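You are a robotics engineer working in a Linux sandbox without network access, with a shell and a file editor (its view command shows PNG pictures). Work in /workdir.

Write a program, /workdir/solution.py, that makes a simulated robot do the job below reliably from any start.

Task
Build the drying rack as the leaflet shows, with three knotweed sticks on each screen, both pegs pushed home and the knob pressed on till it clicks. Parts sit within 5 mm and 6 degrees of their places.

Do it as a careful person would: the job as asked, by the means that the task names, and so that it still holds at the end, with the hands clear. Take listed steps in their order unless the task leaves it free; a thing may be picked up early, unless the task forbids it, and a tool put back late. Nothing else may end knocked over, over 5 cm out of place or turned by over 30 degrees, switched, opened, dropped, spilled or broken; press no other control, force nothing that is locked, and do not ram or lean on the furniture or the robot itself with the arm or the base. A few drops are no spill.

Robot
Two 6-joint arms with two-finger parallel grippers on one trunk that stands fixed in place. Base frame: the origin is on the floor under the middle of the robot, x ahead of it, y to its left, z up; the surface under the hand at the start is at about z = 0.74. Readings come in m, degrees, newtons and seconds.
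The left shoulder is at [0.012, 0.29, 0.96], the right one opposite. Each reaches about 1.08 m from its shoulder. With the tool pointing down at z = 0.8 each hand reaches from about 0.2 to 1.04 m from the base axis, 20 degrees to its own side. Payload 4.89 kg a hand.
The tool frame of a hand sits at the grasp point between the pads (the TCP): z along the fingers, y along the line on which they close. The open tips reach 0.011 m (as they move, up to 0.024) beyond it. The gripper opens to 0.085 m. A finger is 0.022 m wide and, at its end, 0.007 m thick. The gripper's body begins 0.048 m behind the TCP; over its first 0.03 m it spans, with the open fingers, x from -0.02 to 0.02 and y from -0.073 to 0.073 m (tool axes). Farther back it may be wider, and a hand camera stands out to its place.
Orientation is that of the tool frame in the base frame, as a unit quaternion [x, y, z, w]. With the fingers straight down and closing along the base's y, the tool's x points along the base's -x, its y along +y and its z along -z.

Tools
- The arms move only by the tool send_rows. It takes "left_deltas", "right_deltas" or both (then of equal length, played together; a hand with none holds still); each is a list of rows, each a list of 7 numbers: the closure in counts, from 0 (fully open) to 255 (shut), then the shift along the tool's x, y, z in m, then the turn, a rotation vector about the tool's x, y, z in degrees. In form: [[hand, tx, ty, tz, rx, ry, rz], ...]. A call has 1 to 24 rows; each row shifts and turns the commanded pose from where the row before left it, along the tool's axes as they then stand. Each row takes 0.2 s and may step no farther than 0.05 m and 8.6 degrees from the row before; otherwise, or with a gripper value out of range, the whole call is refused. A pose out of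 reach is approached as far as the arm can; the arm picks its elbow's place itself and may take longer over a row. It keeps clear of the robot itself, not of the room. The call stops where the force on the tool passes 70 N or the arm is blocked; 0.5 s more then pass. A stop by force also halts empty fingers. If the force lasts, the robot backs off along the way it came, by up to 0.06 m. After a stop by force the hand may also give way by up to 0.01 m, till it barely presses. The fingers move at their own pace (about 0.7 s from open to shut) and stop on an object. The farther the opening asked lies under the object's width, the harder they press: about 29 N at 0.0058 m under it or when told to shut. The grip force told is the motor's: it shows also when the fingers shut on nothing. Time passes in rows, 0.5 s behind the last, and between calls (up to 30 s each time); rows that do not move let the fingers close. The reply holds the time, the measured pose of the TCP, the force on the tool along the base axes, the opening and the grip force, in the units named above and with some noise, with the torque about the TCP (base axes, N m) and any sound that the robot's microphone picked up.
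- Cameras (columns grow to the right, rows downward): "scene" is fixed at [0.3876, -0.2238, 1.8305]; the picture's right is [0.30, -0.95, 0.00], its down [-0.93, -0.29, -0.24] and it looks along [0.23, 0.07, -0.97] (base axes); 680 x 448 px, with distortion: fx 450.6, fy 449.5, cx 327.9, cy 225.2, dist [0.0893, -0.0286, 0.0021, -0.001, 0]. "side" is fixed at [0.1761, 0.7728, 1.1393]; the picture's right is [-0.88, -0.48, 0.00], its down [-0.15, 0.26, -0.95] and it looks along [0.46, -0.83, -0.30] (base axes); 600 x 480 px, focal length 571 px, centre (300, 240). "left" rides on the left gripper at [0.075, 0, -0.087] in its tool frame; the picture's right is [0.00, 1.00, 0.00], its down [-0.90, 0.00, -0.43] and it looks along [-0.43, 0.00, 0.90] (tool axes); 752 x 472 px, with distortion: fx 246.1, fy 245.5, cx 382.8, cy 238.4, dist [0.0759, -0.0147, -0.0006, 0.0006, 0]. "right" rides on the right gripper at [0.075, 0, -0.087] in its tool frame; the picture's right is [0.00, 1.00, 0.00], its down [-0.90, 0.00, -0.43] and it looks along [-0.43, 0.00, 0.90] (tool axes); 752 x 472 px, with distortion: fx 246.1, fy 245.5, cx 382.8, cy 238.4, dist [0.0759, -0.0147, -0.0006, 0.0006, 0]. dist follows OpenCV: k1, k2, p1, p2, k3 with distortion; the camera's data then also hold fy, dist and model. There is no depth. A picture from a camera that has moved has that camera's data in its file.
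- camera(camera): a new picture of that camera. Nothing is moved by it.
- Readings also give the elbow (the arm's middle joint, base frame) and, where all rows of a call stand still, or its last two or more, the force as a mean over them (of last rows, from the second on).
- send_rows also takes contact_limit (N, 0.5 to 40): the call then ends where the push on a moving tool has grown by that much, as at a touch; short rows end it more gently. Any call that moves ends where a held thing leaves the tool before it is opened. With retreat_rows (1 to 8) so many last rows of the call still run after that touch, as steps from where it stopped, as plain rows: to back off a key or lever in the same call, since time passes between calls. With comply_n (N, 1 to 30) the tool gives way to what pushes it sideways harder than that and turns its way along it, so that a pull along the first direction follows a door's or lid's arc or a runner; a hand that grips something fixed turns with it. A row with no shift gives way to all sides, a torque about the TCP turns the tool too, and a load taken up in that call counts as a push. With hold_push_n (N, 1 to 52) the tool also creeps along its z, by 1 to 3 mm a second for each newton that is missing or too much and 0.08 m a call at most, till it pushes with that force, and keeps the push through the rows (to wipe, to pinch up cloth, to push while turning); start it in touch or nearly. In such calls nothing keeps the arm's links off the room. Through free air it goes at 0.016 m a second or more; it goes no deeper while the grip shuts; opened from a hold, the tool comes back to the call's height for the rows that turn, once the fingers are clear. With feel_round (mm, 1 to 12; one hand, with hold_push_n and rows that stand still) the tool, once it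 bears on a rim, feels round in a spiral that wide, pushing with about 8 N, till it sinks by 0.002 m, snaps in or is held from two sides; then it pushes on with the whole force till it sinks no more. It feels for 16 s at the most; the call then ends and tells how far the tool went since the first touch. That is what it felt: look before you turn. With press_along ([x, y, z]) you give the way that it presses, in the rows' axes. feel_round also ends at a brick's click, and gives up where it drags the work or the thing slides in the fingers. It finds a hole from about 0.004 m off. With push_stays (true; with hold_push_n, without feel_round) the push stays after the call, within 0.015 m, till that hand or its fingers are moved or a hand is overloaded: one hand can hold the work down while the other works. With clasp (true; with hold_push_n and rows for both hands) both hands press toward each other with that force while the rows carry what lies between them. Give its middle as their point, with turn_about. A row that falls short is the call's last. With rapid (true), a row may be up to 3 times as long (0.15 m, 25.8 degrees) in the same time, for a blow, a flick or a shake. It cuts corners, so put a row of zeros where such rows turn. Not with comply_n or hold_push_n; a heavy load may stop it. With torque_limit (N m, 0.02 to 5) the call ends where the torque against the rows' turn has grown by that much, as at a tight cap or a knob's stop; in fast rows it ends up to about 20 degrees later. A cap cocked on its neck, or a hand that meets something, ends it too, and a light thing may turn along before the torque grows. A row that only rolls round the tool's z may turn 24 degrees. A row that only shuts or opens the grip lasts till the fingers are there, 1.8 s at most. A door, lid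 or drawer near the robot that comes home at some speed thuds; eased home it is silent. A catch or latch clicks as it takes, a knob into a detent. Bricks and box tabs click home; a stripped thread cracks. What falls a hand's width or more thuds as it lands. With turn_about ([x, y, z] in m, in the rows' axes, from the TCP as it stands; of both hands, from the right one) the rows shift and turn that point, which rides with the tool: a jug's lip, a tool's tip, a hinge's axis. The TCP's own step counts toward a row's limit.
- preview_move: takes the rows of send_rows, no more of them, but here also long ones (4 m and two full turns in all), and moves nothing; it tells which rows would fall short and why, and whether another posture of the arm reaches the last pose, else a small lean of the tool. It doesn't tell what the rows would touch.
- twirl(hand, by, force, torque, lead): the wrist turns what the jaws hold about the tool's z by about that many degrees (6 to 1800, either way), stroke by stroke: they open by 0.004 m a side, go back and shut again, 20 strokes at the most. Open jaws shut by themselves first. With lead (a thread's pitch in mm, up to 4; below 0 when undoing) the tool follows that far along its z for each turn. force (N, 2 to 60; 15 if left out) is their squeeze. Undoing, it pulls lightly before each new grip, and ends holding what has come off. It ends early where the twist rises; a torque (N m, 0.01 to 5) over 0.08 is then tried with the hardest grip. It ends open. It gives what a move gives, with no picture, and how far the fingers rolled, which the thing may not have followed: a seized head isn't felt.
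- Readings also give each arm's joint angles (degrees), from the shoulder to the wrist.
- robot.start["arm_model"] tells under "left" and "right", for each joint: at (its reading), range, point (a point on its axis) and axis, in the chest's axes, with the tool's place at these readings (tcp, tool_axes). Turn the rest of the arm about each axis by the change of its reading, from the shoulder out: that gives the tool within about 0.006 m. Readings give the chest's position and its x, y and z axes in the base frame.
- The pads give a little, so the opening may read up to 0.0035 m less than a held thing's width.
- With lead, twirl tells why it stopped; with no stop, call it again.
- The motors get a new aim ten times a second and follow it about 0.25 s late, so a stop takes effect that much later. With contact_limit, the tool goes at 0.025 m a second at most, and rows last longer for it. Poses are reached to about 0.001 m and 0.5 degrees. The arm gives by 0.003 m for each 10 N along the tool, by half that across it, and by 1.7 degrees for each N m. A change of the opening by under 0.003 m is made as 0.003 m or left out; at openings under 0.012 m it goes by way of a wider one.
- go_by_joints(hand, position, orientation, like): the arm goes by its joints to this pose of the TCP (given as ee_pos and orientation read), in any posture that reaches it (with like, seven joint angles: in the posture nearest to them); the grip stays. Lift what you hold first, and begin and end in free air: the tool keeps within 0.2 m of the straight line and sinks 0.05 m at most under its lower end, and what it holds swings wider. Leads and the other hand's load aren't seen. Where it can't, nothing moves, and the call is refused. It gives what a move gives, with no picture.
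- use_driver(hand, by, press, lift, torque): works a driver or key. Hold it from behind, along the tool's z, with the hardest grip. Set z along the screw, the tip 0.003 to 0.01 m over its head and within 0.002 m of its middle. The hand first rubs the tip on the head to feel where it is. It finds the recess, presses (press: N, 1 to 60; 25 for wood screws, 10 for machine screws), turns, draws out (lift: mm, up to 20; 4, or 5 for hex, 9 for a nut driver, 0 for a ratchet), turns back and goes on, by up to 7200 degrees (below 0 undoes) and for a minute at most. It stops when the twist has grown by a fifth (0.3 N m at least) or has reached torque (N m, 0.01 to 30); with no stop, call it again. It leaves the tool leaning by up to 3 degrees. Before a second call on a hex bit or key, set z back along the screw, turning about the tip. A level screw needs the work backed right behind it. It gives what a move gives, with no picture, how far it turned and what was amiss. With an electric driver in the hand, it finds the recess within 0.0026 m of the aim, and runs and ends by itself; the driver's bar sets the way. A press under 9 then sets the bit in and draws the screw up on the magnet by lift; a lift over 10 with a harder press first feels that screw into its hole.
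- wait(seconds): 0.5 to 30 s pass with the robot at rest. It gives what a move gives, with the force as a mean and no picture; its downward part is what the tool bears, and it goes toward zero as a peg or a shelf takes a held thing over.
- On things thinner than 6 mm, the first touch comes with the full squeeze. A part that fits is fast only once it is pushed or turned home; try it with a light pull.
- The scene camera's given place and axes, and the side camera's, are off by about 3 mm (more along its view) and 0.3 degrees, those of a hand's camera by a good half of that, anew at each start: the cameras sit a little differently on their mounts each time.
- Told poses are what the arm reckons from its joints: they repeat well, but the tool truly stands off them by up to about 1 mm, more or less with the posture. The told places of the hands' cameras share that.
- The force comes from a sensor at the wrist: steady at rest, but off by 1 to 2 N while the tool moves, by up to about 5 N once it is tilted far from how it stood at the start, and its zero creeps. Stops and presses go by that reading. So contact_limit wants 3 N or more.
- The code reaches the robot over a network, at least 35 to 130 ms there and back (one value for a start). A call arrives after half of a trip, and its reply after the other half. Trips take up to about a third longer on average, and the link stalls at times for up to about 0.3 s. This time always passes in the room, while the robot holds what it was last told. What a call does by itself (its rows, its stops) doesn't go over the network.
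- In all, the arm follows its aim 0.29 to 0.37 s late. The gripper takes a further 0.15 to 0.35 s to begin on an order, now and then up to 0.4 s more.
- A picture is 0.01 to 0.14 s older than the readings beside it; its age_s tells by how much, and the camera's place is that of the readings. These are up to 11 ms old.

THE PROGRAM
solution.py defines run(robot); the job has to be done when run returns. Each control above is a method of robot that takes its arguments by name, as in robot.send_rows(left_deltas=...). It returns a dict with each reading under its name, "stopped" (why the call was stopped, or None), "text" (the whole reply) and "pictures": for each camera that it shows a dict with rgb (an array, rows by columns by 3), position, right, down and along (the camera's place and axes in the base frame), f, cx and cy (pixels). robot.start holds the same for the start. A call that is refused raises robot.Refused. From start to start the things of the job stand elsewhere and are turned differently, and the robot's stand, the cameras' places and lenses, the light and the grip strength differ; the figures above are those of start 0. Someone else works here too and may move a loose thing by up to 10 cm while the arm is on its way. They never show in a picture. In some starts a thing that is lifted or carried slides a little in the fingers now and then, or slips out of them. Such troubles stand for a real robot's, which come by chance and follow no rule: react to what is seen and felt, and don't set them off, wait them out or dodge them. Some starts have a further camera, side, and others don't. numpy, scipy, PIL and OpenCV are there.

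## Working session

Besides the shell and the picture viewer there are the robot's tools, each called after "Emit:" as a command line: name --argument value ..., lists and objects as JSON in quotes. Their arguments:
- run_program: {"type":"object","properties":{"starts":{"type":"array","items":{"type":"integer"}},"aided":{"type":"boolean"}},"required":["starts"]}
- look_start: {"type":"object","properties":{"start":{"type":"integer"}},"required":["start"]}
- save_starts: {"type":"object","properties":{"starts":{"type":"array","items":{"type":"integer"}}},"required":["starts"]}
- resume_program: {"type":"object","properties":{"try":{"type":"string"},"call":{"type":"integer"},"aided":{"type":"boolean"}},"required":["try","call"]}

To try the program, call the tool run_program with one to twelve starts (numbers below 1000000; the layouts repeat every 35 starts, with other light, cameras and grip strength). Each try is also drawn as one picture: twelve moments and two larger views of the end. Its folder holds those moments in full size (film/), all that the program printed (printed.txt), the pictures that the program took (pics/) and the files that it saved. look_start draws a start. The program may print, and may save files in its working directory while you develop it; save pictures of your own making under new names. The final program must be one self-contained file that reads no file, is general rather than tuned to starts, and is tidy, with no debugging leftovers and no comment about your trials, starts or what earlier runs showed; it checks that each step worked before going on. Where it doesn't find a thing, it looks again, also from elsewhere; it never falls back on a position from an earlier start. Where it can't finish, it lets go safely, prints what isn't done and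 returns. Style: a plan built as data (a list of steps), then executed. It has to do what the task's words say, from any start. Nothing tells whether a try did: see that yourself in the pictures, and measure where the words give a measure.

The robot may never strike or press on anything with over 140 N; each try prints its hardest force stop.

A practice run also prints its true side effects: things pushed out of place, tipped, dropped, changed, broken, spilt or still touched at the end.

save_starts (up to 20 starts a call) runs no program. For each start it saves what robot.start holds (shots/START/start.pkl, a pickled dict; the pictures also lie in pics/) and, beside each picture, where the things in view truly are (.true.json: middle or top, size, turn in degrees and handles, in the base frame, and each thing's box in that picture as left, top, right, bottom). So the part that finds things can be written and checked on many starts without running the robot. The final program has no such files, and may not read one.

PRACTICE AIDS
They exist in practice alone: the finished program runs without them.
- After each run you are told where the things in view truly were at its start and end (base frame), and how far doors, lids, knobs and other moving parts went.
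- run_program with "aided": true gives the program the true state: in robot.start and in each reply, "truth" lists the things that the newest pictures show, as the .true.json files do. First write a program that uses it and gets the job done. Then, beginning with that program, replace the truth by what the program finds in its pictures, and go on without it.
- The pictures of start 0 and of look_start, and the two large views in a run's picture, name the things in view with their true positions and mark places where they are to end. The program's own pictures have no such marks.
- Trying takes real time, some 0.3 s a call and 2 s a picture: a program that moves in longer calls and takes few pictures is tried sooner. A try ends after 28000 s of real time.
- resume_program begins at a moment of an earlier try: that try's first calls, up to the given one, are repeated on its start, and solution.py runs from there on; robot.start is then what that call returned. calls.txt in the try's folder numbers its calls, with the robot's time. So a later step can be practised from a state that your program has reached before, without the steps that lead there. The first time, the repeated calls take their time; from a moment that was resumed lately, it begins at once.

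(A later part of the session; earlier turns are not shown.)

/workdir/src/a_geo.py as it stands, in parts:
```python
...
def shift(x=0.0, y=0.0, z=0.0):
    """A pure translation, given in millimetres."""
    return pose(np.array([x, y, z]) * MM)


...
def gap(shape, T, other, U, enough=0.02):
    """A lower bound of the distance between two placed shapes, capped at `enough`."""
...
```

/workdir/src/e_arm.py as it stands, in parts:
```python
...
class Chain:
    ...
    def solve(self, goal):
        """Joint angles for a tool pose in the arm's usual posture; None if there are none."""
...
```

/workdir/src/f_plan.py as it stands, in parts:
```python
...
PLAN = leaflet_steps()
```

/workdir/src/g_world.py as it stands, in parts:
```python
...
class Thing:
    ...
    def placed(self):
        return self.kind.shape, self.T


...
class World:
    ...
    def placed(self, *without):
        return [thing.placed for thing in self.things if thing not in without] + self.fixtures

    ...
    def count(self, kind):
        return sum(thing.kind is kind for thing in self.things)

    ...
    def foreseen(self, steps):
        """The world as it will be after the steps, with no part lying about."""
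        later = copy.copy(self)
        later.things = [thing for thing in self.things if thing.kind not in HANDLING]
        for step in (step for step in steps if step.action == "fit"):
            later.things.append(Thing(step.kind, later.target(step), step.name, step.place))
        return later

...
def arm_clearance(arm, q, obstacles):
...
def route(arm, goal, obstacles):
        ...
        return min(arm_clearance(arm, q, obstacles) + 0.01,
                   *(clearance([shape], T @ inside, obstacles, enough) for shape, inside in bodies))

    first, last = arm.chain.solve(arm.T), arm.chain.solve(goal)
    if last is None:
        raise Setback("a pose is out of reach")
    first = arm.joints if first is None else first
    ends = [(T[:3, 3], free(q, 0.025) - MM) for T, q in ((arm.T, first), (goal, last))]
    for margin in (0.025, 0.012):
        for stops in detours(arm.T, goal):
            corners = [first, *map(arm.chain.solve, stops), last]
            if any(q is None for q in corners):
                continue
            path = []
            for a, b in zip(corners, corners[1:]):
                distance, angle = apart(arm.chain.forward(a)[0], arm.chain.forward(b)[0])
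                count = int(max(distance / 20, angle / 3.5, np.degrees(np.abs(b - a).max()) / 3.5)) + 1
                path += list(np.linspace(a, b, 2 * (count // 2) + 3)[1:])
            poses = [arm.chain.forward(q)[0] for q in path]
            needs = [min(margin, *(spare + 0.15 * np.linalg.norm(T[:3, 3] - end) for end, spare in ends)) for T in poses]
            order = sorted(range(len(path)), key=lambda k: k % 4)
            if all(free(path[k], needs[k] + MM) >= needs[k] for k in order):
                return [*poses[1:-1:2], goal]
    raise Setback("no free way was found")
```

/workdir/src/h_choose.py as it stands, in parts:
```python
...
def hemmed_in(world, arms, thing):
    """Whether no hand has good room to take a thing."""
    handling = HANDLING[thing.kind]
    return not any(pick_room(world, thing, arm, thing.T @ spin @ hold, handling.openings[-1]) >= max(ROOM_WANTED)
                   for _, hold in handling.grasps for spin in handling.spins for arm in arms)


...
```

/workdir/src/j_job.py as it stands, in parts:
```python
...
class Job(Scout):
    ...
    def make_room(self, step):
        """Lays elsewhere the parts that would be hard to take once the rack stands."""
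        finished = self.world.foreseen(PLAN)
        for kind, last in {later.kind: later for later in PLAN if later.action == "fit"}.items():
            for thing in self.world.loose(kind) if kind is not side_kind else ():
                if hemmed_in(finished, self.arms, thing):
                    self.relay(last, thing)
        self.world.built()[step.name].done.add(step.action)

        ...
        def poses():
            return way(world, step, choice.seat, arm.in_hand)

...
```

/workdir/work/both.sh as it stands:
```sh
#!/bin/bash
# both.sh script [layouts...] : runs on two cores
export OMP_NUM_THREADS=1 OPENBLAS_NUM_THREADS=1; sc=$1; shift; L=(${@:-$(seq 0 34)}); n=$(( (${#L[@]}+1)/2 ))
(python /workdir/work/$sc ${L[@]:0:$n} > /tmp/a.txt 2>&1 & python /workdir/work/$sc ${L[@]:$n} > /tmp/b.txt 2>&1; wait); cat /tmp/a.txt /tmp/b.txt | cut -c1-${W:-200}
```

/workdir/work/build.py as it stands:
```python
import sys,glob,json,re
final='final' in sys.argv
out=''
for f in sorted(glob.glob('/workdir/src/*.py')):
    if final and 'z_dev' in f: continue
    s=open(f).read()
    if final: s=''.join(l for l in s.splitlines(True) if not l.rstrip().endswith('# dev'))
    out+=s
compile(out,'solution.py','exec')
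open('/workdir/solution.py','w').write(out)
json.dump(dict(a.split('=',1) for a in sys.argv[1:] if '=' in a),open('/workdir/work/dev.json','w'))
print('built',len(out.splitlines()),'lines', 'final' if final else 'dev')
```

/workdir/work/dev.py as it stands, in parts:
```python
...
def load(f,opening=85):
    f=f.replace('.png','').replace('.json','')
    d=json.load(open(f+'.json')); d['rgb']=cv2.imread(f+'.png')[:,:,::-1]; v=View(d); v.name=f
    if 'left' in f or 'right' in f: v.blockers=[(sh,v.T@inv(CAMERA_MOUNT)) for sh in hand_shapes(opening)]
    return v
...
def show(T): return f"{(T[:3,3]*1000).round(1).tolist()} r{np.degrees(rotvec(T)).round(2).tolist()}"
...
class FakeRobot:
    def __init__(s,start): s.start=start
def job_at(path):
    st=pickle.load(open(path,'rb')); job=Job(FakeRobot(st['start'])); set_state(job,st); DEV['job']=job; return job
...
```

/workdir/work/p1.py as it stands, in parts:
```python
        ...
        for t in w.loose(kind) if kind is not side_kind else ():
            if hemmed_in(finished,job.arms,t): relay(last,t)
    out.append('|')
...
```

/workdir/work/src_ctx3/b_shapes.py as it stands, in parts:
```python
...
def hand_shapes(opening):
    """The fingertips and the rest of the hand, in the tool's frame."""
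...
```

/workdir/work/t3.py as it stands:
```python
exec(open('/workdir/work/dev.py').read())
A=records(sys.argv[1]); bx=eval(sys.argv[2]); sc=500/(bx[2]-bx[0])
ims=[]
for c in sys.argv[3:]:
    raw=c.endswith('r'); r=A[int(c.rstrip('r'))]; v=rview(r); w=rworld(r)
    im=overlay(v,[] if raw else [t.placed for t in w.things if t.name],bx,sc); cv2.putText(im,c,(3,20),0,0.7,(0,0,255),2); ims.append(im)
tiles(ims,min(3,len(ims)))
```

```bash
cd /workdir; sed -i 's/    def __init__(s,start): s.start=start/    Refused=KeyError\n    def __init__(s,start): s.start=start/' work/dev.py; W=260 timeout 570 work/both.sh p1.py 1 2 4 6 13 14 17 19 20 25 28 30 31 16
```

```text
1 | r1 r0 r0 r0 r0~ r0 r0 r0 r0 r0 l1 r0 r0 [unseen back stick o] r0 l4 r20 r3 34s
2 | r0 [unseen second side] r0 r0 r0~ r0 r0 r0 r0 r0 r0 r0 r0~ [unseen back stick o] r0 l0 l0 l18 35s
4 <relay stick 2s r8! > | r1 r0 r0 r0 r0~ r0 r0 r0 r0 r0 l0 r0 r0~ r0 r0 l0 l22~ l14~ 39s
6 | r1 r0 r0 r0 r0~ r0 r0 r0 r0 r0 l0 r0 r0 r0 r0 l0 <relay peg 0s l6 > r0 l3 35s
13 | r0 r1 r0 r0 r0~ r0 r0 r0 r0 r0 r3 r0 r0 r0 r0 l0 r4 r3 38s
14 <relay stick 0s r0 > | r3 r0 r0 r0 r0~ r0 l0 l0 l0 l0 l2 l0 r0 r0 r0 l0 l16 l0 34s
17 <relay stick 0s r0 > | r1 r0 l0 l0 r0~ r0 l0 r0 r0 r0 l2 l0 r0 r0 r0 l0 r8 r0 32s
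19 | r1 r0 l0 r0 r0~ r0 l0 r0 r0 r0 l0 r0~ r0~ r0 r0 l0 r0 l15~ 34s
20 | r1 r0 r0 r0 r0~ r0 r0 r0 r0 r0 r0 r0 r0 r0~ r0 l0 r0 <relay knob 7s l6 > r3 45s
25 <relay screen 0s l0 > | r0 r1 l0 l0 l0~ l0 l0 r0 r0 r0 l2 l0 r0 r2 r0 r2 l0 l4 32s
28 <relay screen 0s l0 > | r1 r0 r0 r0 r0~ r0 r0 r0 r0 r0 r3 r0 r0 r0~ r0 r0 r0 r3 35s
30 | r1 r0 r0 r0 r0~ r0 r0 r0 r0 r0 [ROUTE False] l0 l0~ l0~ l0 r0 r0 r4 r0 34s
31 <relay stick 0s l0 > | r1 r0 l0 l0 l0~ r0 l0 r0 r0 r0~ l0 r0 r0~ r0 r0 r0 r2~ r0 34s
16 | r0 r1 l0 l0 l0~ r0 l0 r0 r0 r0 [unseen top screen] r0 r0 r0 r0 r16 l6 l4 35s
```

```bash
cd /workdir; python - <<'E'
def sub(f,a,b,n=1):
    s=open(f).read(); assert s.count(a)>=1,(f,a); open(f,'w').write(s.replace(a,b) if n==0 else s.replace(a,b,n))
sub('src/j_job.py','finished = self.world.foreseen(PLAN)','bare, finished = self.world.foreseen([]), self.world.foreseen(PLAN)')
sub('src/j_job.py','if hemmed_in(finished, self.arms, thing):','if hemmed_in(finished, self.arms, thing) and not hemmed_in(bare, self.arms, thing):')
sub('work/p1.py','if hemmed_in(finished,job.arms,t):','if hemmed_in(finished,job.arms,t) and not hemmed_in(w.foreseen([]),job.arms,t):')
E
cat > work/p4.py <<'E'
exec(open('/workdir/work/dev.py').read())
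os.chdir('/tmp')
f=sys.argv[1]; st=pickle.load(open(f,'rb')); job=job_at(f); w=job.world; arm=job.arms[st['who']=='right']
names={id(t.T):t.name or t.kind.name for t in w.things}
q0,q1=arm.chain.solve(st['T']),arm.chain.solve(st['goal'])
print(st['who'],show(st['T']),show(st['goal']),np.degrees(q0),np.degrees(q1))
for T in (st['goal'],st['goal']@shift(z=-20),st['goal']@shift(z=-50),shift(z=20)@st['goal'],shift(z=50)@st['goal']):
    q=arm.chain.solve(T)
    print(sorted((round(min(gap(sh,T,s,U,0.05) for sh in hand_shapes(round(st['opening'])))*1000,1),names.get(id(U),'fix')) for s,U in w.placed())[:3], sorted((round(arm_clearance(arm,q,[(s,U)])*1000),names.get(id(U),'fix')) for s,U in w.placed())[:2])
E
python work/p4.py /tmp/route_30.pkl
```

```text
right [736.1, -75.3, 939.8] r[127.13, -127.39, -0.39] [862.7, 3.3, 818.4] r[126.78, -127.77, 0.01] [ 16.774  39.494  66.153 105.456  89.831 -73.028] [ 19.306  73.063  20.336  93.344  90.046 -70.165]
[(5.9, 'first side'), (20.7, 'middle screen'), (37.9, 'base')] [(48, 'first side'), (67, 'second side')]
[(5.8, 'first side'), (27.3, 'middle screen'), (44.0, 'base')] [(127, 'leaflet'), (231, 'mat')]
[(13.7, 'first side'), (44.1, 'middle screen'), (50.0, 'back stick of the bottom screen')] [(142, 'leaflet'), (270, 'fix')]
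[(5.8, 'first side'), (27.3, 'middle screen'), (44.0, 'base')] [(127, 'leaflet'), (231, 'mat')]
[(13.7, 'first side'), (44.1, 'middle screen'), (50.0, 'back stick of the bottom screen')] [(142, 'leaflet'), (270, 'fix')]
```

```bash
cd /workdir; python - <<'E'
def sub(f,a,b,n=1):
    s=open(f).read(); assert s.count(a)>=1,(f,a); open(f,'w').write(s.replace(a,b) if n==0 else s.replace(a,b,n))
sub('src/g_world.py','for margin in (0.025, 0.012):','for margin, pace in ((0.025, 2), (0.012, 2), (0.0045, 1)):')
sub('src/g_world.py','return [*poses[1:-1:2], goal]','return [*poses[pace - 1:-1:pace], goal]')
E
W=260 work/both.sh p1.py 30 4; python work/build.py
```

```text
30 | r1 r0 r0 r0 r0~ r0 r0 r0 r0 r0 l0 l0~ l0~ l0 r0 r0 r4 r0 37s
4 | r1 r0 r0 r0 r0~ r0 r0 r0 r0 r0 l0 l0~ l0 r8! r0 l0 l22~ l14~ 40s
built 1877 lines dev
```

Emit:
run_program --starts '[107,119,125,133]'

```text
start 107: the program ran to its end; ended at 608 s after 339 calls; force stops 0; side effects: none; picture: runs/024_start107/film.png
truly, at the start (base frame, m): drying rack base middle [0.639, -0.087, 0.756], turned -93.0 degrees; rack side middle [0.535, -0.494, 0.848], turned -90.0 degrees; rack side middle [0.685, -0.486, 0.848], turned 90.0 degrees; top rail middle [0.61, -0.415, 0.755], turned 0.0 degrees; peeled knotweed stick middle [0.621, -0.555, 0.748], turned 175.0 degrees; peeled knotweed stick middle [0.516, -0.305, 0.757], turned -90.0 degrees; peeled knotweed stick middle [0.502, -0.224, 0.748], turned 179.0 degrees; peeled knotweed stick middle [0.578, -0.305, 0.757], turned -90.0 degrees; peeled knotweed stick middle [0.798, -0.263, 0.748], turned 80.0 degrees; peeled knotweed stick middle [0.64, -0.305, 0.757], turned -90.0 degrees; peeled knotweed stick middle [0.671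, -0.305, 0.757], turned -90.0 degrees; peeled knotweed stick middle [0.702, -0.305, 0.757], turned -90.0 degrees; peeled knotweed stick middle [0.733, -0.305, 0.757], turned -90.0 degrees; slatted screen middle [0.541, 0.111, 0.76], turned -91.0 degrees; slatted screen middle [0.688, 0.109, 0.76], turned -91.0 degrees; slatted screen middle [0.689, 0.262, 0.76], turned -91.0 degrees
truly, at the end (base frame, m): drying rack base middle [0.639, -0.087, 0.756], turned -93.0 degrees; rack side middle [0.643, -0.025, 0.846], turned -93.0 degrees; rack side middle [0.636, -0.149, 0.846], turned 87.0 degrees; top rail middle [0.639, -0.087, 0.92], turned 87.0 degrees; peeled knotweed stick middle [0.639, -0.088, 0.884], turned -93.0 degrees; peeled knotweed stick middle [0.606, -0.087, 0.842], turned -93.0 degrees; peeled knotweed stick middle [0.674, -0.088, 0.884], turned -93.0 degrees; peeled knotweed stick middle [0.606, -0.085, 0.8], turned -93.0 degrees; peeled knotweed stick middle [0.64, -0.087, 0.8], turned 87.0 degrees; peeled knotweed stick middle [0.64, -0.087, 0.842], turned -93.0 degrees; peeled knotweed stick middle [0.674, -0.089, 0.842], turned -93.0 degrees; peeled knotweed stick middle [0.606, -0.086, 0.884], turned -93.0 degrees; peeled knotweed stick middle [0.674, -0.089, 0.8], turned -93.0 degrees; slatted screen middle [0.627, -0.086, 0.841], turned -93.0 degrees; slatted screen middle [0.628, -0.086, 0.799], turned -93.0 degrees; slatted screen middle [0.628, -0.087, 0.883], turned -93.0 degrees
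The drying rack is built.

start 119: the program ran to its end; ended at 340 s after 161 calls; force stops 0; side effects: none; picture: runs/024_start119/film.png
truly, at the start (base frame, m): drying rack base middle [0.819, -0.027, 0.756], turned -87.0 degrees; rack side middle [0.625, -0.41, 0.848], turned -86.0 degrees; rack side middle [0.775, -0.391, 0.848], turned 94.0 degrees; top rail middle [0.695, -0.326, 0.755], turned 4.0 degrees; peeled knotweed stick middle [0.562, -0.225, 0.757], turned -86.0 degrees; peeled knotweed stick middle [0.635, -0.121, 0.748], turned 175.0 degrees; peeled knotweed stick middle [0.624, -0.22, 0.757], turned -86.0 degrees; peeled knotweed stick middle [0.655, -0.218, 0.757], turned -86.0 degrees; peeled knotweed stick middle [0.686, -0.216, 0.757], turned -86.0 degrees; peeled knotweed stick middle [0.717, -0.214, 0.757], turned -86.0 degrees; peeled knotweed stick middle [0.748, -0.211, 0.757], turned -86.0 degrees; peeled knotweed stick middle [0.718, -0.085, 0.748], turned 100.0 degrees; peeled knotweed stick middle [0.912, -0.326, 0.748], turned 51.0 degrees; slatted screen middle [0.593, 0.035, 0.751], turned 17.0 degrees; slatted screen middle [0.805, 0.207, 0.76], turned -89.0 degrees; slatted screen middle [0.804, 0.36, 0.76], turned -89.0 degrees
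truly, at the end (base frame, m): drying rack base middle [0.819, -0.027, 0.756], turned -87.0 degrees; rack side middle [0.826, -0.136, 0.781], turned -86.0 degrees; rack side middle [0.815, 0.043, 0.846], turned 93.0 degrees; top rail middle [0.695, -0.326, 0.755], turned 4.0 degrees; peeled knotweed stick middle [0.562, -0.225, 0.757], turned -86.0 degrees; peeled knotweed stick middle [0.635, -0.121, 0.748], turned 175.0 degrees; peeled knotweed stick middle [0.624, -0.22, 0.757], turned -86.0 degrees; peeled knotweed stick middle [0.655, -0.218, 0.757], turned -86.0 degrees; peeled knotweed stick middle [0.686, -0.216, 0.757], turned -86.0 degrees; peeled knotweed stick middle [0.717, -0.214, 0.757], turned -86.0 degrees; peeled knotweed stick middle [0.748, -0.211, 0.757], turned -86.0 degrees; peeled knotweed stick middle [0.672, -0.056, 0.748], turned -169.0 degrees; peeled knotweed stick middle [0.912, -0.326, 0.748], turned 51.0 degrees; slatted screen middle [0.593, 0.035, 0.751], turned 17.0 degrees; slatted screen middle [0.809, -0.028, 0.794], turned -86.0 degrees; slatted screen middle [0.804, 0.36, 0.76], turned -89.0 degrees
fit the bottom screen: the screen is not in its place
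fit the bottom screen: no free way was found
fit the bottom screen: no free way was found
fit the bottom screen: no free way was found
fit the bottom screen: no free way was found
fit the bottom screen: no free way was found
fit the bottom screen: no free way was found
Not done: fit the bottom screen; fit the front stick of the bottom screen; fit the middle stick of the bottom screen; fit the back stick of the bottom screen; fit the middle screen; fit the front stick of the middle screen; fit the middle stick of the middle screen; fit the back stick of the middle screen; fit the top screen; fit the front stick of the top screen; fit the middle stick of the top screen; fit the back stick of the top screen; fit the rail; fit the first peg; push home the first peg; fit the second peg; push home the second peg; fit the knob; press on the knob

start 125: the program ran to its end; ended at 817 s after 452 calls; force stops 0; side effects: none; picture: runs/024_start125/film.png
truly, at the start (base frame, m): drying rack base middle [0.674, -0.158, 0.756], turned -100.0 degrees; rack side middle [0.528, -0.548, 0.848], turned -91.0 degrees; rack side middle [0.678, -0.542, 0.848], turned 89.0 degrees; top rail middle [0.605, -0.47, 0.755], turned -1.0 degrees; peeled knotweed stick middle [0.432, -0.194, 0.748], turned -100.0 degrees; peeled knotweed stick middle [0.513, -0.358, 0.757], turned -91.0 degrees; peeled knotweed stick middle [0.544, -0.359, 0.757], turned -91.0 degrees; peeled knotweed stick middle [0.569, -0.23, 0.748], turned -87.0 degrees; peeled knotweed stick middle [0.494, -0.105, 0.748], turned -74.0 degrees; peeled knotweed stick middle [0.637, -0.361, 0.757], turned -91.0 degrees; peeled knotweed stick middle [0.668, -0.361, 0.757], turned -91.0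 degrees; peeled knotweed stick middle [0.699, -0.362, 0.757], turned -91.0 degrees; peeled knotweed stick middle [0.778, -0.423, 0.754], turned 155.0 degrees; slatted screen middle [0.537, 0.049, 0.76], turned -90.0 degrees; slatted screen middle [0.684, 0.05, 0.76], turned -90.0 degrees; slatted screen middle [0.683, 0.203, 0.76], turned -90.0 degrees
truly, at the end (base frame, m): drying rack base middle [0.674, -0.158, 0.756], turned -100.0 degrees; rack side middle [0.685, -0.098, 0.846], turned -100.0 degrees; rack side middle [0.664, -0.219, 0.846], turned 80.0 degrees; top rail middle [0.675, -0.158, 0.92], turned 80.0 degrees; peeled knotweed stick middle [0.675, -0.159, 0.8], turned -100.0 degrees; peeled knotweed stick middle [0.675, -0.159, 0.842], turned -100.0 degrees; peeled knotweed stick middle [0.642, -0.152, 0.842], turned -100.0 degrees; peeled knotweed stick middle [0.708, -0.163, 0.8], turned -99.0 degrees; peeled knotweed stick middle [0.641, -0.153, 0.8], turned -100.0 degrees; peeled knotweed stick middle [0.641, -0.153, 0.884], turned -100.0 degrees; peeled knotweed stick middle [0.709, -0.164, 0.884], turned -100.0 degrees; peeled knotweed stick middle [0.675, -0.159, 0.884], turned -100.0 degrees; peeled knotweed stick middle [0.709, -0.164, 0.842], turned -100.0 degrees; slatted screen middle [0.663, -0.156, 0.841], turned -100.0 degrees; slatted screen middle [0.663, -0.156, 0.799], turned -100.0 degrees; slatted screen middle [0.663, -0.156, 0.883], turned -100.0 degrees
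fit the top screen: the screen has slipped out of the fingers
fit the rail: the rail has slipped out of the fingers
fit the rail: the rail has slipped out of the fingers
fit the rail: the fingers met something on their way
fit the rail: the rail is not where it was
The drying rack is built.

start 133: the program ran to its end; ended at 806 s after 435 calls; force stops 0; side effects: none; picture: runs/024_start133/film.png
truly, at the start (base frame, m): drying rack base middle [0.635, -0.11, 0.756], turned -90.0 degrees; rack side middle [0.485, -0.494, 0.848], turned -90.0 degrees; rack side middle [0.635, -0.486, 0.848], turned 90.0 degrees; top rail middle [0.519, -0.429, 0.755], turned 2.0 degrees; peeled knotweed stick middle [0.635, -0.56, 0.748], turned -19.0 degrees; peeled knotweed stick middle [0.466, -0.305, 0.757], turned -90.0 degrees; peeled knotweed stick middle [0.497, -0.305, 0.757], turned -90.0 degrees; peeled knotweed stick middle [0.528, -0.305, 0.757], turned -90.0 degrees; peeled knotweed stick middle [0.559, -0.305, 0.757], turned -90.0 degrees; peeled knotweed stick middle [0.727, -0.294, 0.748], turned -99.0 degrees; peeled knotweed stick middle [0.508, -0.205, 0.748], turned 16.0 degrees; peeled knotweed stick middle [0.652, -0.305, 0.757], turned -90.0 degrees; peeled knotweed stick middle [0.728, -0.394, 0.754], turned -159.0 degrees; slatted screen middle [0.45, 0.033, 0.76], turned 69.0 degrees; slatted screen middle [0.67, 0.076, 0.76], turned -3.0 degrees; slatted screen middle [0.626, 0.235, 0.76], turned -91.0 degrees
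truly, at the end (base frame, m): drying rack base middle [0.635, -0.11, 0.756], turned -90.0 degrees; rack side middle [0.636, -0.048, 0.846], turned -90.0 degrees; rack side middle [0.636, -0.171, 0.846], turned 90.0 degrees; top rail middle [0.636, -0.109, 0.92], turned 90.0 degrees; peeled knotweed stick middle [0.636, -0.109, 0.842], turned 90.0 degrees; peeled knotweed stick middle [0.669, -0.11, 0.8], turned -90.0 degrees; peeled knotweed stick middle [0.635, -0.109, 0.8], turned -90.0 degrees; peeled knotweed stick middle [0.602, -0.11, 0.884], turned -90.0 degrees; peeled knotweed stick middle [0.671, -0.11, 0.842], turned -90.0 degrees; peeled knotweed stick middle [0.669, -0.108, 0.884], turned -90.0 degrees; peeled knotweed stick middle [0.635, -0.107, 0.888], turned 90.0 degrees; peeled knotweed stick middle [0.602, -0.109, 0.8], turned -90.0 degrees; peeled knotweed stick middle [0.603, -0.11, 0.842], turned -90.0 degrees; slatted screen middle [0.624, -0.109, 0.841], turned -90.0 degrees; slatted screen middle [0.624, -0.11, 0.883], turned -90.0 degrees; slatted screen middle [0.624, -0.11, 0.799], turned -90.0 degrees
fit the bottom screen: the screen is not where it was
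fit the top screen: row 1 steps farther than a row can; nothing moved
fit the top screen: row 1 steps farther than a row can; nothing moved
fit the rail: the fingers met something on their way
fit the rail: the fingers met something on their way
The drying rack is built.
```

```bash
cd /workdir; grep -n "STEP fit the first side" -A75 runs/024_start119/log.txt | grep -v " pic " | cut -d- -f2- | cut -c1-180
```

```text
69:[33] STEP fit the first side cpu 29 real 157
[33] choice right wanted 1.4 grasp 3 spin 0 opening 32 seat 0
[34]   mv r 1  t 79.2 [658.0, -59.5, 814.8] err [-0.1, -0.0, -0.1] 0.0 F [-0.6, 0.7, -0.9] w 32.4 M [-0.1, -0.09, -0.01] 
[35]   mv r 18  t 83.7 [760.3, -396.8, 993.7] err [1.0, 0.2, -0.9] 0.47 F [-0.3, 0.6, 0.2] w 32.4 M [-0.05, -0.04, 0.0] 
[36] refit side e0.39 c0.71 n194 at [775.7, -394.0, 773.8] h-85.7 d[0.7, -0.3, -0.6] r[-0.2, -0.1, 0.2]
[36] settled e0.00 c0.00 n0 at [775.1, -394.7, 774.8] h-85.8 d[-0.7, -0.7, 1.0] r[-0.2, 0.0, -0.1]
[37]   mv r 1  t 84.9 [765.7, -395.9, 969.6] err [1.4, 0.1, -0.9] 0.5 F [0.2, 0.3, 0.7] w 32.4 M [-0.01, 0.03, 0.02] 
[38]   mv r 1 {'contact_limit': 6} t 86.6 [768.3, -395.6, 946.3] err [-1.2, -0.1, 0.2] 0.2 F [-0.6, 0.6, 0.4] w 32.4 M [-0.05, -0.08, 0.01] 
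[39]   mv r 1  t 88.6 [768.4, -395.6, 946.3] err [-0.7, -0.0, 0.1] 0.13 F [-0.6, 0.6, 0.5] w 10.0 M [-0.08, -0.1, 0.01] 
[40]   mv r 2  t 89.8 [768.8, -395.8, 996.4] err [0.4, -0.2, 0.1] 0.0 F [-0.5, 0.0, -0.1] w 10.0 M [0.02, -0.05, 0.01] 
[41]   mv r 12  t 93.0 [812.0, 40.9, 996.0] err [1.8, 0.4, -2.2] 0.26 F [-0.7, -0.1, 0.6] w 10.0 M [0.04, -0.08, 0.02] 
[42] refit side e0.29 c0.65 n151 at [818.3, 40.5, 824.4] h-86.5 d[1.0, 0.1, -0.4] r[0.0, 0.1, 0.0]
[42] refit side e0.29 c0.65 n151 at [818.3, 40.5, 824.2] h-86.5 d[1.0, 0.1, -0.5] r[0.0, 0.1, 0.0]
[42] rack e0.67 c0.00 n194 at [819.5, -26.6, 772.3] h-86.5 d[0.3, -1.2, 0.3] r[-0.0, -0.0, 0.1]
[43]   mv r 1  t 94.2 [809.1, 39.1, 973.4] err [-0.0, -0.2, -0.2] 0.23 F [-0.1, -0.2, 0.9] w 10.0 M [0.04, 0.04, 0.03] 
[44] refit side e0.28 c0.61 n151 at [815.6, 38.8, 801.8] h-86.6 d[0.2, 0.0, 0.0] r[0.0, -0.0, -0.0]
[44] refit side e0.28 c0.61 n154 at [815.7, 38.7, 800.9] h-86.5 d[0.3, 0.0, -0.9] r[-0.0, 0.4, 0.0]
[44] rack e0.63 c0.00 n228 at [819.8, -26.9, 771.9] h-86.6 d[0.2, -0.2, -0.1] r[0.0, -0.0, -0.1]
[45]   mv r 1  t 95.5 [809.2, 39.2, 973.4] err [-0.3, 0.1, -0.2] 0.25 F [-0.1, 0.0, 0.9] w 10.0 M [0.02, 0.02, 0.01] 
[46]   mv r 5 {'contact_limit': 6} t 98.0 [809.7, 39.0, 944.5] err [0.2, -0.1, 0.9] 0.36 F [-1.2, -0.7, 1.3] w 10.0 M [0.03, -0.04, 0.04] 
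[46] seated [-0.4 -0.1 -0.8 -1.6  0.4  6.2]
[47]   mv r 1  t 99.3 [809.6, 39.2, 943.7] err [0.0, 0.1, -0.2] 0.24 F [-0.7, -0.1, 0.9] w 23.5 M [0.05, -0.09, 0.02] 
[48]   mv r 2  t 100.5 [800.5, 38.7, 987.3] err [0.3, 0.1, -0.4] 0.0 F [0.1, 0.2, 1.0] w 23.5 M [0.01, 0.03, -0.01] 
[49] rack e0.54 c0.00 n288 at [820.0, -26.4, 771.8] h-86.8 d[0.3, 0.4, -0.2] r[0.0, 0.0, -0.1]
[49] refit side e0.35 c0.68 n206 at [816.5, 39.4, 770.8] h-86.8 d[0.2, -0.5, -1.2] r[-0.0, 0.4, -0.0]
[49] check fit the first side True [ 0.5  0.2 -1.2 -0.4  0.  -0. ]
[49] STEP fit the second side cpu 30 real 203
[49] choice right wanted 1.4 grasp 0 spin 0 opening 32 seat 0
[50]   mv r 1  t 102.0 [800.2, 38.7, 987.5] err [-0.1, 0.1, -0.1] 0.0 F [0.1, 0.5, 0.7] w 31.6 M [-0.05, 0.02, -0.02] 
[51]   mv r 24  t 107.7 [675.1, -361.6, 1003.4] err [0.0, 0.7, -0.2] 0.1 F [0.8, -0.2, 0.8] w 31.6 M [0.03, 0.13, 0.0] 
[52]   mv r 4  t 109.2 [625.2, -406.5, 993.7] err [0.2, -0.2, -0.1] 0.26 F [-1.0, 0.2, -0.2] w 31.6 M [-0.04, -0.13, 0.01] 
[53] refit side e0.64 c0.70 n171 at [625.3, -405.3, 773.4] h-85.8 d[0.0, 0.5, -0.9] r[0.0, -0.2, 0.2]
[53] settled e0.00 c0.00 n0 at [625.4, -405.2, 774.9] h-85.9 d[0.1, 0.2, 1.5] r[0.0, 0.3, -0.0]
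[54]   mv r 1  t 110.3 [625.1, -405.2, 969.7] err [-0.4, 0.6, 0.3] 0.27 F [0.1, 0.1, 0.4] w 31.6 M [-0.01, 0.0, 0.01] 
[55]   mv r 1 {'contact_limit': 6} t 112.1 [625.3, -405.4, 944.1] err [-0.2, 0.4, -0.3] 0.23 F [-0.7, -0.7, 0.7] w 31.6 M [0.1, -0.1, 0.02] 
[56]   mv r 1  t 114.6 [625.3, -405.4, 944.2] err [-0.1, 0.2, -0.1] 0.15 F [-0.9, -0.4, 0.5] w 10.0 M [0.05, -0.13, 0.01] 
[57]   mv r 2  t 115.7 [625.0, -405.5, 994.5] err [-0.3, -0.1, 0.3] 0.11 F [-0.4, 0.3, -1.1] w 10.0 M [-0.03, -0.06, -0.01] 
[58]   mv r 24  t 121.4 [818.0, -135.9, 1002.8] err [-0.2, 0.1, -1.1] 0.27 F [0.1, 0.4, -0.4] w 10.0 M [-0.07, 0.0, 0.01] 
[59]   mv r 3  t 123.4 [824.0, -93.3, 996.0] err [0.2, -0.6, -0.5] 0.26 F [0.1, 0.4, -0.8] w 10.0 M [-0.06, 0.02, 0.01] 
[60] refit side e0.58 c0.91 n134 at [823.1, -92.3, 825.8] h93.3 d[-0.6, 0.4, -0.7] r[0.2, 0.3, 0.1]
[60] refit side e0.57 c0.91 n133 at [823.1, -92.2, 825.4] h93.3 d[-0.5, 0.4, -1.1] r[0.2, 0.4, 0.1]
[60] rack e0.42 c0.00 n577 at [819.4, -26.6, 772.0] h-86.5 d[-0.7, -0.2, -0.0] r[-0.1, 0.0, 0.2]
[61]   mv r 1  t 124.6 [823.1, -92.7, 972.7] err [-0.0, 0.1, 0.5] 0.27 F [0.0, 0.4, -0.3] w 10.0 M [-0.05, 0.02, 0.0] 
[62] refit side e0.58 c0.92 n132 at [823.6, -93.1, 802.0] h93.7 d[0.0, 0.2, -0.5] r[0.1, 0.2, 0.0]
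[62] refit side e0.58 c0.92 n132 at [823.7, -93.1, 801.8] h93.7 d[0.1, 0.2, -0.7] r[0.1, 0.3, 0.0]
[62] rack e0.42 c0.00 n583 at [819.7, -26.2, 772.2] h-86.6 d[0.3, 0.4, 0.2] r[-0.1, -0.0, -0.0]
[63]   mv r 1  t 126.5 [822.7, -92.0, 972.3] err [0.1, 0.4, -0.4] 0.33 F [0.0, 0.3, -0.9] w 10.0 M [-0.04, 0.0, 0.0] 
[64]   mv r 5 {'contact_limit': 6} t 129.0 [822.8, -92.1, 942.9] err [0.2, 0.3, 0.2] 0.32 F [0.4, 1.1, -0.1] w 10.0 M [-0.14, 0.05, 0.01] 
[64] seated [-0.2  0.3 -0.2  2.1  0.9  5.2]
[65]   mv r 1  t 130.3 [822.7, -92.1, 942.6] err [-0.0, 0.2, -0.2] 0.21 F [0.0, 1.2, 0.5] w 23.5 M [-0.16, 0.0, 0.0] 
[66]   mv r 2  t 131.5 [822.8, -91.9, 987.0] err [0.5, -0.1, -0.6] 0.0 F [-0.7, 0.1, 0.1] w 23.5 M [-0.02, -0.11, 0.0] 
[67] rack e0.39 c0.00 n626 at [819.1, -26.7, 772.0] h-86.6 d[-0.6, -0.5, -0.0] r[-0.1, 0.1, 0.0]
[67] refit side e0.58 c0.92 n171 at [823.2, -92.6, 771.7] h93.1 d[0.1, 0.3, -0.3] r[0.0, 0.0, -0.3]
[67] check fit the second side True [ 0.3 -0.1 -0.3  0.  -0.  -0.3]
[67] STEP fit the bottom screen cpu 31 real 263
[67] choice right wanted 1.4 grasp 0 spin 0 opening 32 seat 0
[68]   mv r 1  t 133.2 [821.8, -92.2, 987.1] err [-0.7, -0.3, -0.3] 0.0 F [-0.2, 0.1, 0.3] w 31.6 M [0.0, -0.03, 0.0] 
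[69]   mv r 24  t 138.8 [735.8, 164.2, 1013.6] err [-0.4, -0.3, 0.1] 0.35 F [-0.2, 0.4, 0.8] w 31.6 M [0.01, 0.0, -0.01] 
[70]   mv r 10  t 141.6 [706.6, 207.9, 822.5] err [-0.2, -0.2, 1.2] 0.21 F [0.6, 0.4, 1.4] w 31.6 M [0.0, 0.16, -0.01] 
[71] refit screen e0.58 c0.87 n353 at [818.1, 207.8, 749.0] h-89.1 d[1.4, -1.7, 0.5] r[-0.0, -0.3, 0.2]
[71] settled e0.00 c0.00 n0 at [818.1, 207.8, 749.1] h-89.1 d[-0.0, -0.0, 0.1] r[-0.1, 0.2, -0.0]
[72]   mv r 1  t 142.8 [720.3, 207.0, 800.0] err [-0.3, 0.7, -0.0] 0.16 F [0.2, 0.5, 0.8] w 31.6 M [0.01, 0.03, 0.01] 
[73]   mv r 1 {'contact_limit': 6} t 144.6 [733.1, 206.1, 778.8] err [-0.1, -0.4, 0.4] 0.16 F [-0.4, 0.4, 1.9] w 31.6 M [0.01, 0.04, 0.0] 
[74]   mv r 1  t 145.9 [733.2, 206.0, 778.8] err [0.0, -0.4, 0.2] 0.15 F [-0.4, 0.7, 1.9] w 15.9 M [-0.05, 0.05, -0.03] 
[75]   mv r 2  t 147.1 [733.4, 206.1, 828.8] err [0.2, 0.1, -0.0] 0.03 F [0.1, 0.5, 0.1] w 15.9 M [0.01, 0.03, -0.02] 
[76]   mv r 18  t 152.0 [594.8, -40.4, 824.3] err [-0.6, -0.4, -1.0] 0.06 F [-0.5, 1.0, 1.8] w 15.9 M [-0.05, 0.08, -0.05] 
```

View /workdir/runs/024_start119/film.png

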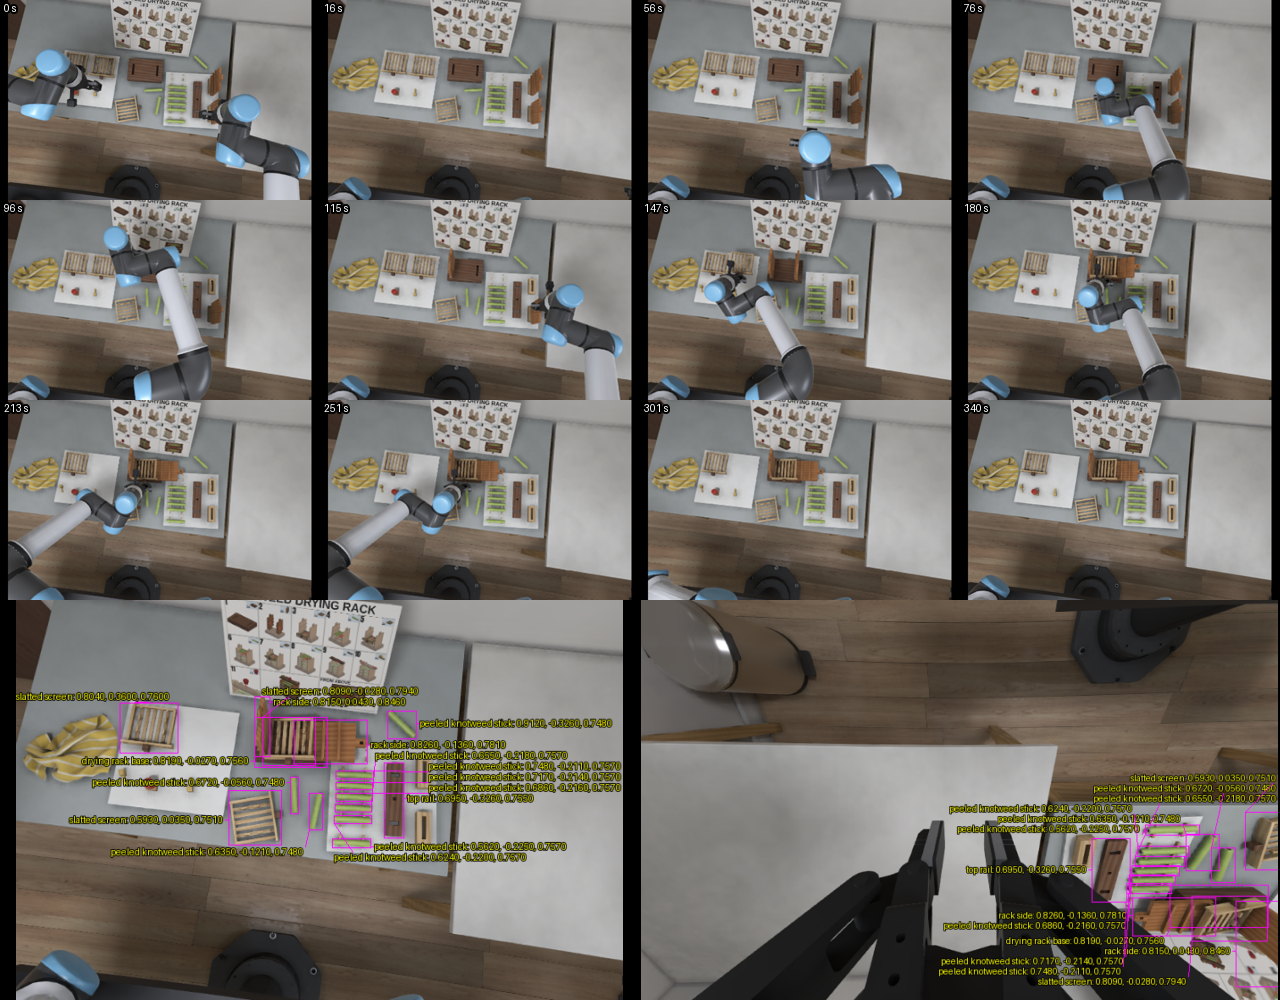

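```bash
cd /workdir; sed -n '145,200p' runs/024_start119/log.txt | grep -v " pic " | cut -c1-220; ls runs/024_start119/pics | sed -n 20,40p
```

```text
[77] refit screen e0.61 c0.85 n495 at [679.4, -35.1, 794.5] h-86.4 d[-0.1, 0.2, -0.1] r[-0.0, 0.0, 0.2]
[77] refit screen e0.61 c0.85 n495 at [679.4, -35.1, 794.5] h-86.4 d[-0.1, 0.2, -0.1] r[-0.0, 0.0, 0.2]
[77] rack e0.52 c0.00 n120 at [820.9, -26.3, 772.3] h-86.5 d[1.8, 0.3, 0.3] r[-0.0, -0.0, 0.1]
[77] refit first side e0.25 c0.93 n32 at [816.7, 40.2, 772.0] h-86.6 d[-0.1, 0.3, 0.0] r[-0.0, -0.0, -0.1]
[77] refit second side e0.49 c0.99 n31 at [825.1, -92.7, 772.0] h93.5 d[0.1, -0.1, 0.0] r[0.0, 0.0, 0.0]
[78]   mv r 1  t 153.4 [619.0, -39.1, 823.2] err [-0.2, -0.4, -0.2] 0.12 F [-0.5, 0.7, 0.6] w 15.9 M [-0.04, 0.01, -0.04] 
[79] refit screen e0.61 c0.85 n496 at [703.6, -33.8, 793.4] h-86.4 d[0.0, 0.0, -0.0] r[-0.0, 0.0, -0.0]
[79] refit screen e0.61 c0.85 n495 at [703.6, -33.8, 793.4] h-86.4 d[0.0, 0.0, -0.0] r[-0.0, 0.0, -0.0]
[79] rack e0.53 c0.00 n149 at [820.7, -26.4, 772.2] h-86.5 d[-0.2, -0.0, 0.2] r[-0.1, -0.0, 0.0]
[79] refit first side e0.33 c0.95 n33 at [816.6, 40.2, 772.0] h-86.6 d[-0.1, 0.3, 0.0] r[-0.1, -0.0, -0.1]
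[79] refit second side e0.50 c0.97 n32 at [824.8, -92.7, 772.0] h93.5 d[0.0, -0.0, 0.0] r[-0.0, 0.0, 0.0]
[80]   mv r 1  t 154.8 [618.8, -38.3, 823.3] err [-0.0, 0.2, -0.1] 0.23 F [-0.1, 0.5, 0.3] w 15.9 M [-0.01, 0.02, -0.03] 
[81]   mv r 8 {'contact_limit': 6} t 161.2 [735.8, -31.9, 817.5] err [-0.8, -0.6, 0.1] 0.23 F [-0.4, 0.7, 1.4] w 15.9 M [-0.06, 0.09, -0.05] STOP stopped in row 8 (right hand): the force on the tool changed by as much as
[81] seated [-0.7  0.5 -0.5  3.3  2.  -1.1]
[82]   mv r 1  t 162.5 [735.8, -31.9, 817.5] err [-0.5, -0.4, 0.1] 0.15 F [0.1, 0.9, 1.2] w 25.1 M [-0.06, 0.06, -0.03] 
[83]   mv r 2  t 163.7 [713.0, -33.1, 856.5] err [-0.2, 0.3, 0.1] 0.0 F [-0.2, 0.5, 1.4] w 25.1 M [0.0, 0.04, -0.03] 
[84] rack e0.33 c0.00 n847 at [820.3, -25.9, 772.3] h-86.6 d[-0.4, 0.4, 0.3] r[-0.1, 0.1, -0.1]
[84] refit first side e0.26 c0.97 n240 at [816.4, 40.4, 772.1] h-86.6 d[0.1, 0.1, 0.1] r[-0.1, 0.0, -0.1]
[84] refit second side e0.44 c0.96 n240 at [824.7, -92.7, 772.1] h93.1 d[0.4, -0.4, 0.1] r[0.0, -0.0, -0.3]
[84] refit screen e0.52 c0.73 n324 at [819.9, -27.1, 781.3] h-86.0 d[-1.4, -1.0, -5.8] r[-6.9, -0.7, 0.8]
[84] check fit the bottom screen True [ 0.9 -1.4 -5.8  0.3 -6.9  0.8]
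[85]   mv r 15  t 168.0 [709.4, -26.4, 870.4] err [-0.2, 0.4, 0.5] 0.26 F [0.9, 1.3, 3.3] w 25.1 M [0.03, 0.4, -0.16] 
[86] rack e0.41 c0.00 n593 at [821.1, -26.5, 772.6] h-86.8 d[0.8, -0.6, 0.6] r[-0.2, -0.1, -0.2]
[86] refit first side e0.37 c0.92 n196 at [817.4, 40.1, 772.2] h-86.6 d[0.0, 0.3, 0.2] r[-0.1, -0.1, 0.2]
[86] refit second side e0.53 c0.97 n195 at [825.3, -92.9, 772.3] h93.0 d[0.5, -0.1, 0.3] r[-0.0, -0.0, -0.2]
[86] refit screen e0.46 c0.74 n259 at [821.2, -27.4, 781.7] h-85.9 d[-0.9, -1.1, -5.7] r[-4.7, -0.5, 0.9]
[86] check fit the bottom screen True [ 1.  -1.  -5.7  0.2 -4.8  0.9]
[86] SETBACK fit the bottom screen the screen is not in its place
[86] STEP fit the bottom screen cpu 34 real 322
[86] choice right wanted 1.4 grasp 0 spin 0 opening 32 seat 0
[87]   mv r 1  t 169.7 [709.3, -26.4, 870.1] err [-0.2, 0.3, 0.0] 0.25 F [0.9, 1.6, 3.3] w 32.1 M [0.0, 0.4, -0.19] 
[88]   mv r 17  t 174.1 [711.2, -29.2, 854.4] err [0.2, -0.1, 0.4] 0.23 F [0.0, 0.2, 1.1] w 32.1 M [0.04, 0.04, 0.0] 
[89] refit screen e0.53 c0.81 n475 at [819.9, -27.5, 781.4] h-86.1 d[-1.3, -0.1, -0.4] r[-2.6, -0.1, -0.2]
[89] settled e0.00 c0.00 n0 at [819.9, -27.5, 781.4] h-86.1 d[0.0, 0.0, 0.0] r[-0.0, 0.0, -0.0]
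[90]   mv r 1  t 175.3 [723.2, -27.3, 832.5] err [0.9, 0.3, 0.5] 0.2 F [-0.3, 0.1, 0.6] w 32.1 M [0.06, -0.02, 0.01] 
[91]   mv r 1 {'contact_limit': 6} t 177.1 [735.3, -29.5, 810.5] err [0.3, -0.0, -0.1] 0.1 F [-0.1, 0.4, 1.4] w 32.1 M [0.02, 0.05, -0.02] 
[92]   mv r 1  t 178.6 [735.3, -29.6, 810.6] err [0.2, -0.1, 0.0] 0.06 F [-0.1, 0.4, 1.5] w 15.9 M [0.03, 0.05, 0.0] 
[93]   mv r 2  t 179.8 [735.3, -29.7, 860.5] err [0.0, -0.1, -0.1] 0.16 F [0.0, 0.3, 0.8] w 15.9 M [0.03, 0.04, -0.03] 
[93] SETBACK fit the bottom screen no free way was found
[93] STEP fit the bottom screen cpu 38 real 340
[94]   mv r 1  t 184.9 [735.1, -29.5, 860.5] err [-0.2, 0.1, -0.1] 0.11 F [-0.6, 0.0, 0.9] w 15.9 M [0.07, 0.0, 0.01] 
[95]   mv r 2 {'contact_limit': 5} t 187.8 [735.6, -29.2, 812.9] err [0.3, 0.4, 2.3] 0.16 F [0.6, 0.8, 1.2] w 15.9 M [-0.01, 0.17, -0.04] STOP stopped in row 2 (right hand): the force on the tool changed by as much as wa
[96]   mv r 1  t 189.2 [735.6, -29.2, 813.0] err [0.0, 0.0, 0.1] 0.16 F [0.2, 0.8, 1.8] w 25.1 M [-0.01, 0.11, -0.05] 
[97]   mv r 2  t 190.4 [710.3, -25.6, 855.9] err [-0.0, -0.2, -0.1] 0.11 F [-0.3, 0.2, 0.9] w 25.1 M [0.04, 0.0, -0.02] 
[97] choice left wanted 1.4 grasp 0 spin 0 opening 32 seat 0
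[98]   mv l 1  t 192.4 [360.3, 619.9, 1099.9] err [0.2, 0.0, 0.0] 0.04 F [0.5, 0.8, -0.5] w 31.6 M [-0.11, 0.08, 0.02] 
[99]   mv r 24  t 198.3 [447.7, -746.2, 1003.9] err [-3.2, 0.6, 0.3] 0.56 F [-0.1, 0.4, 0.2] w 25.1 M [-0.05, 0.0, -0.01] 
[100]   mv r 16  t 202.2 [360.7, -699.8, 1100.1] err [0.7, 0.2, 0.1] 0.54 F [-0.6, 0.2, -0.8] w 25.1 M [-0.03, -0.1, 0.01] 
[101]   mv l 24  t 208.7 [497.7, 75.1, 1253.5] err [0.3, -0.3, 0.8] 0.27 F [0.2, 0.7, -0.2] w 31.6 M [-0.07, 0.01, 0.01] 
[102]   mv l 19  t 213.3 [710.3, -25.7, 856.2] err [0.0, -0.4, 0.3] 0.11 F [1.3, 1.0, 0.4] w 31.6 M [-0.13, 0.16, -0.03] 
[103] refit screen e0.52 c0.83 n337 at [819.9, -28.7, 782.0] h-86.3 d[-0.5, -1.6, -1.4] r[-1.7, 0.1, -0.4]
019_right.png
022_right.json
022_right.png
026_right.json
026_right.png
034_right.json
034_right.png
036_right.json
036_right.png
042_right.json
042_right.png
046_right.json
046_right.png
053_right.json
053_right.png
055_right.json
055_right.png
061_right.json
061_right.png
067_right.json
067_right.png
```

```bash
cd /workdir; python work/t3.py 024_start119 "(130,0,630,400)" 79r 84r 86r 84 86 89r
```

```text
(no output)
```

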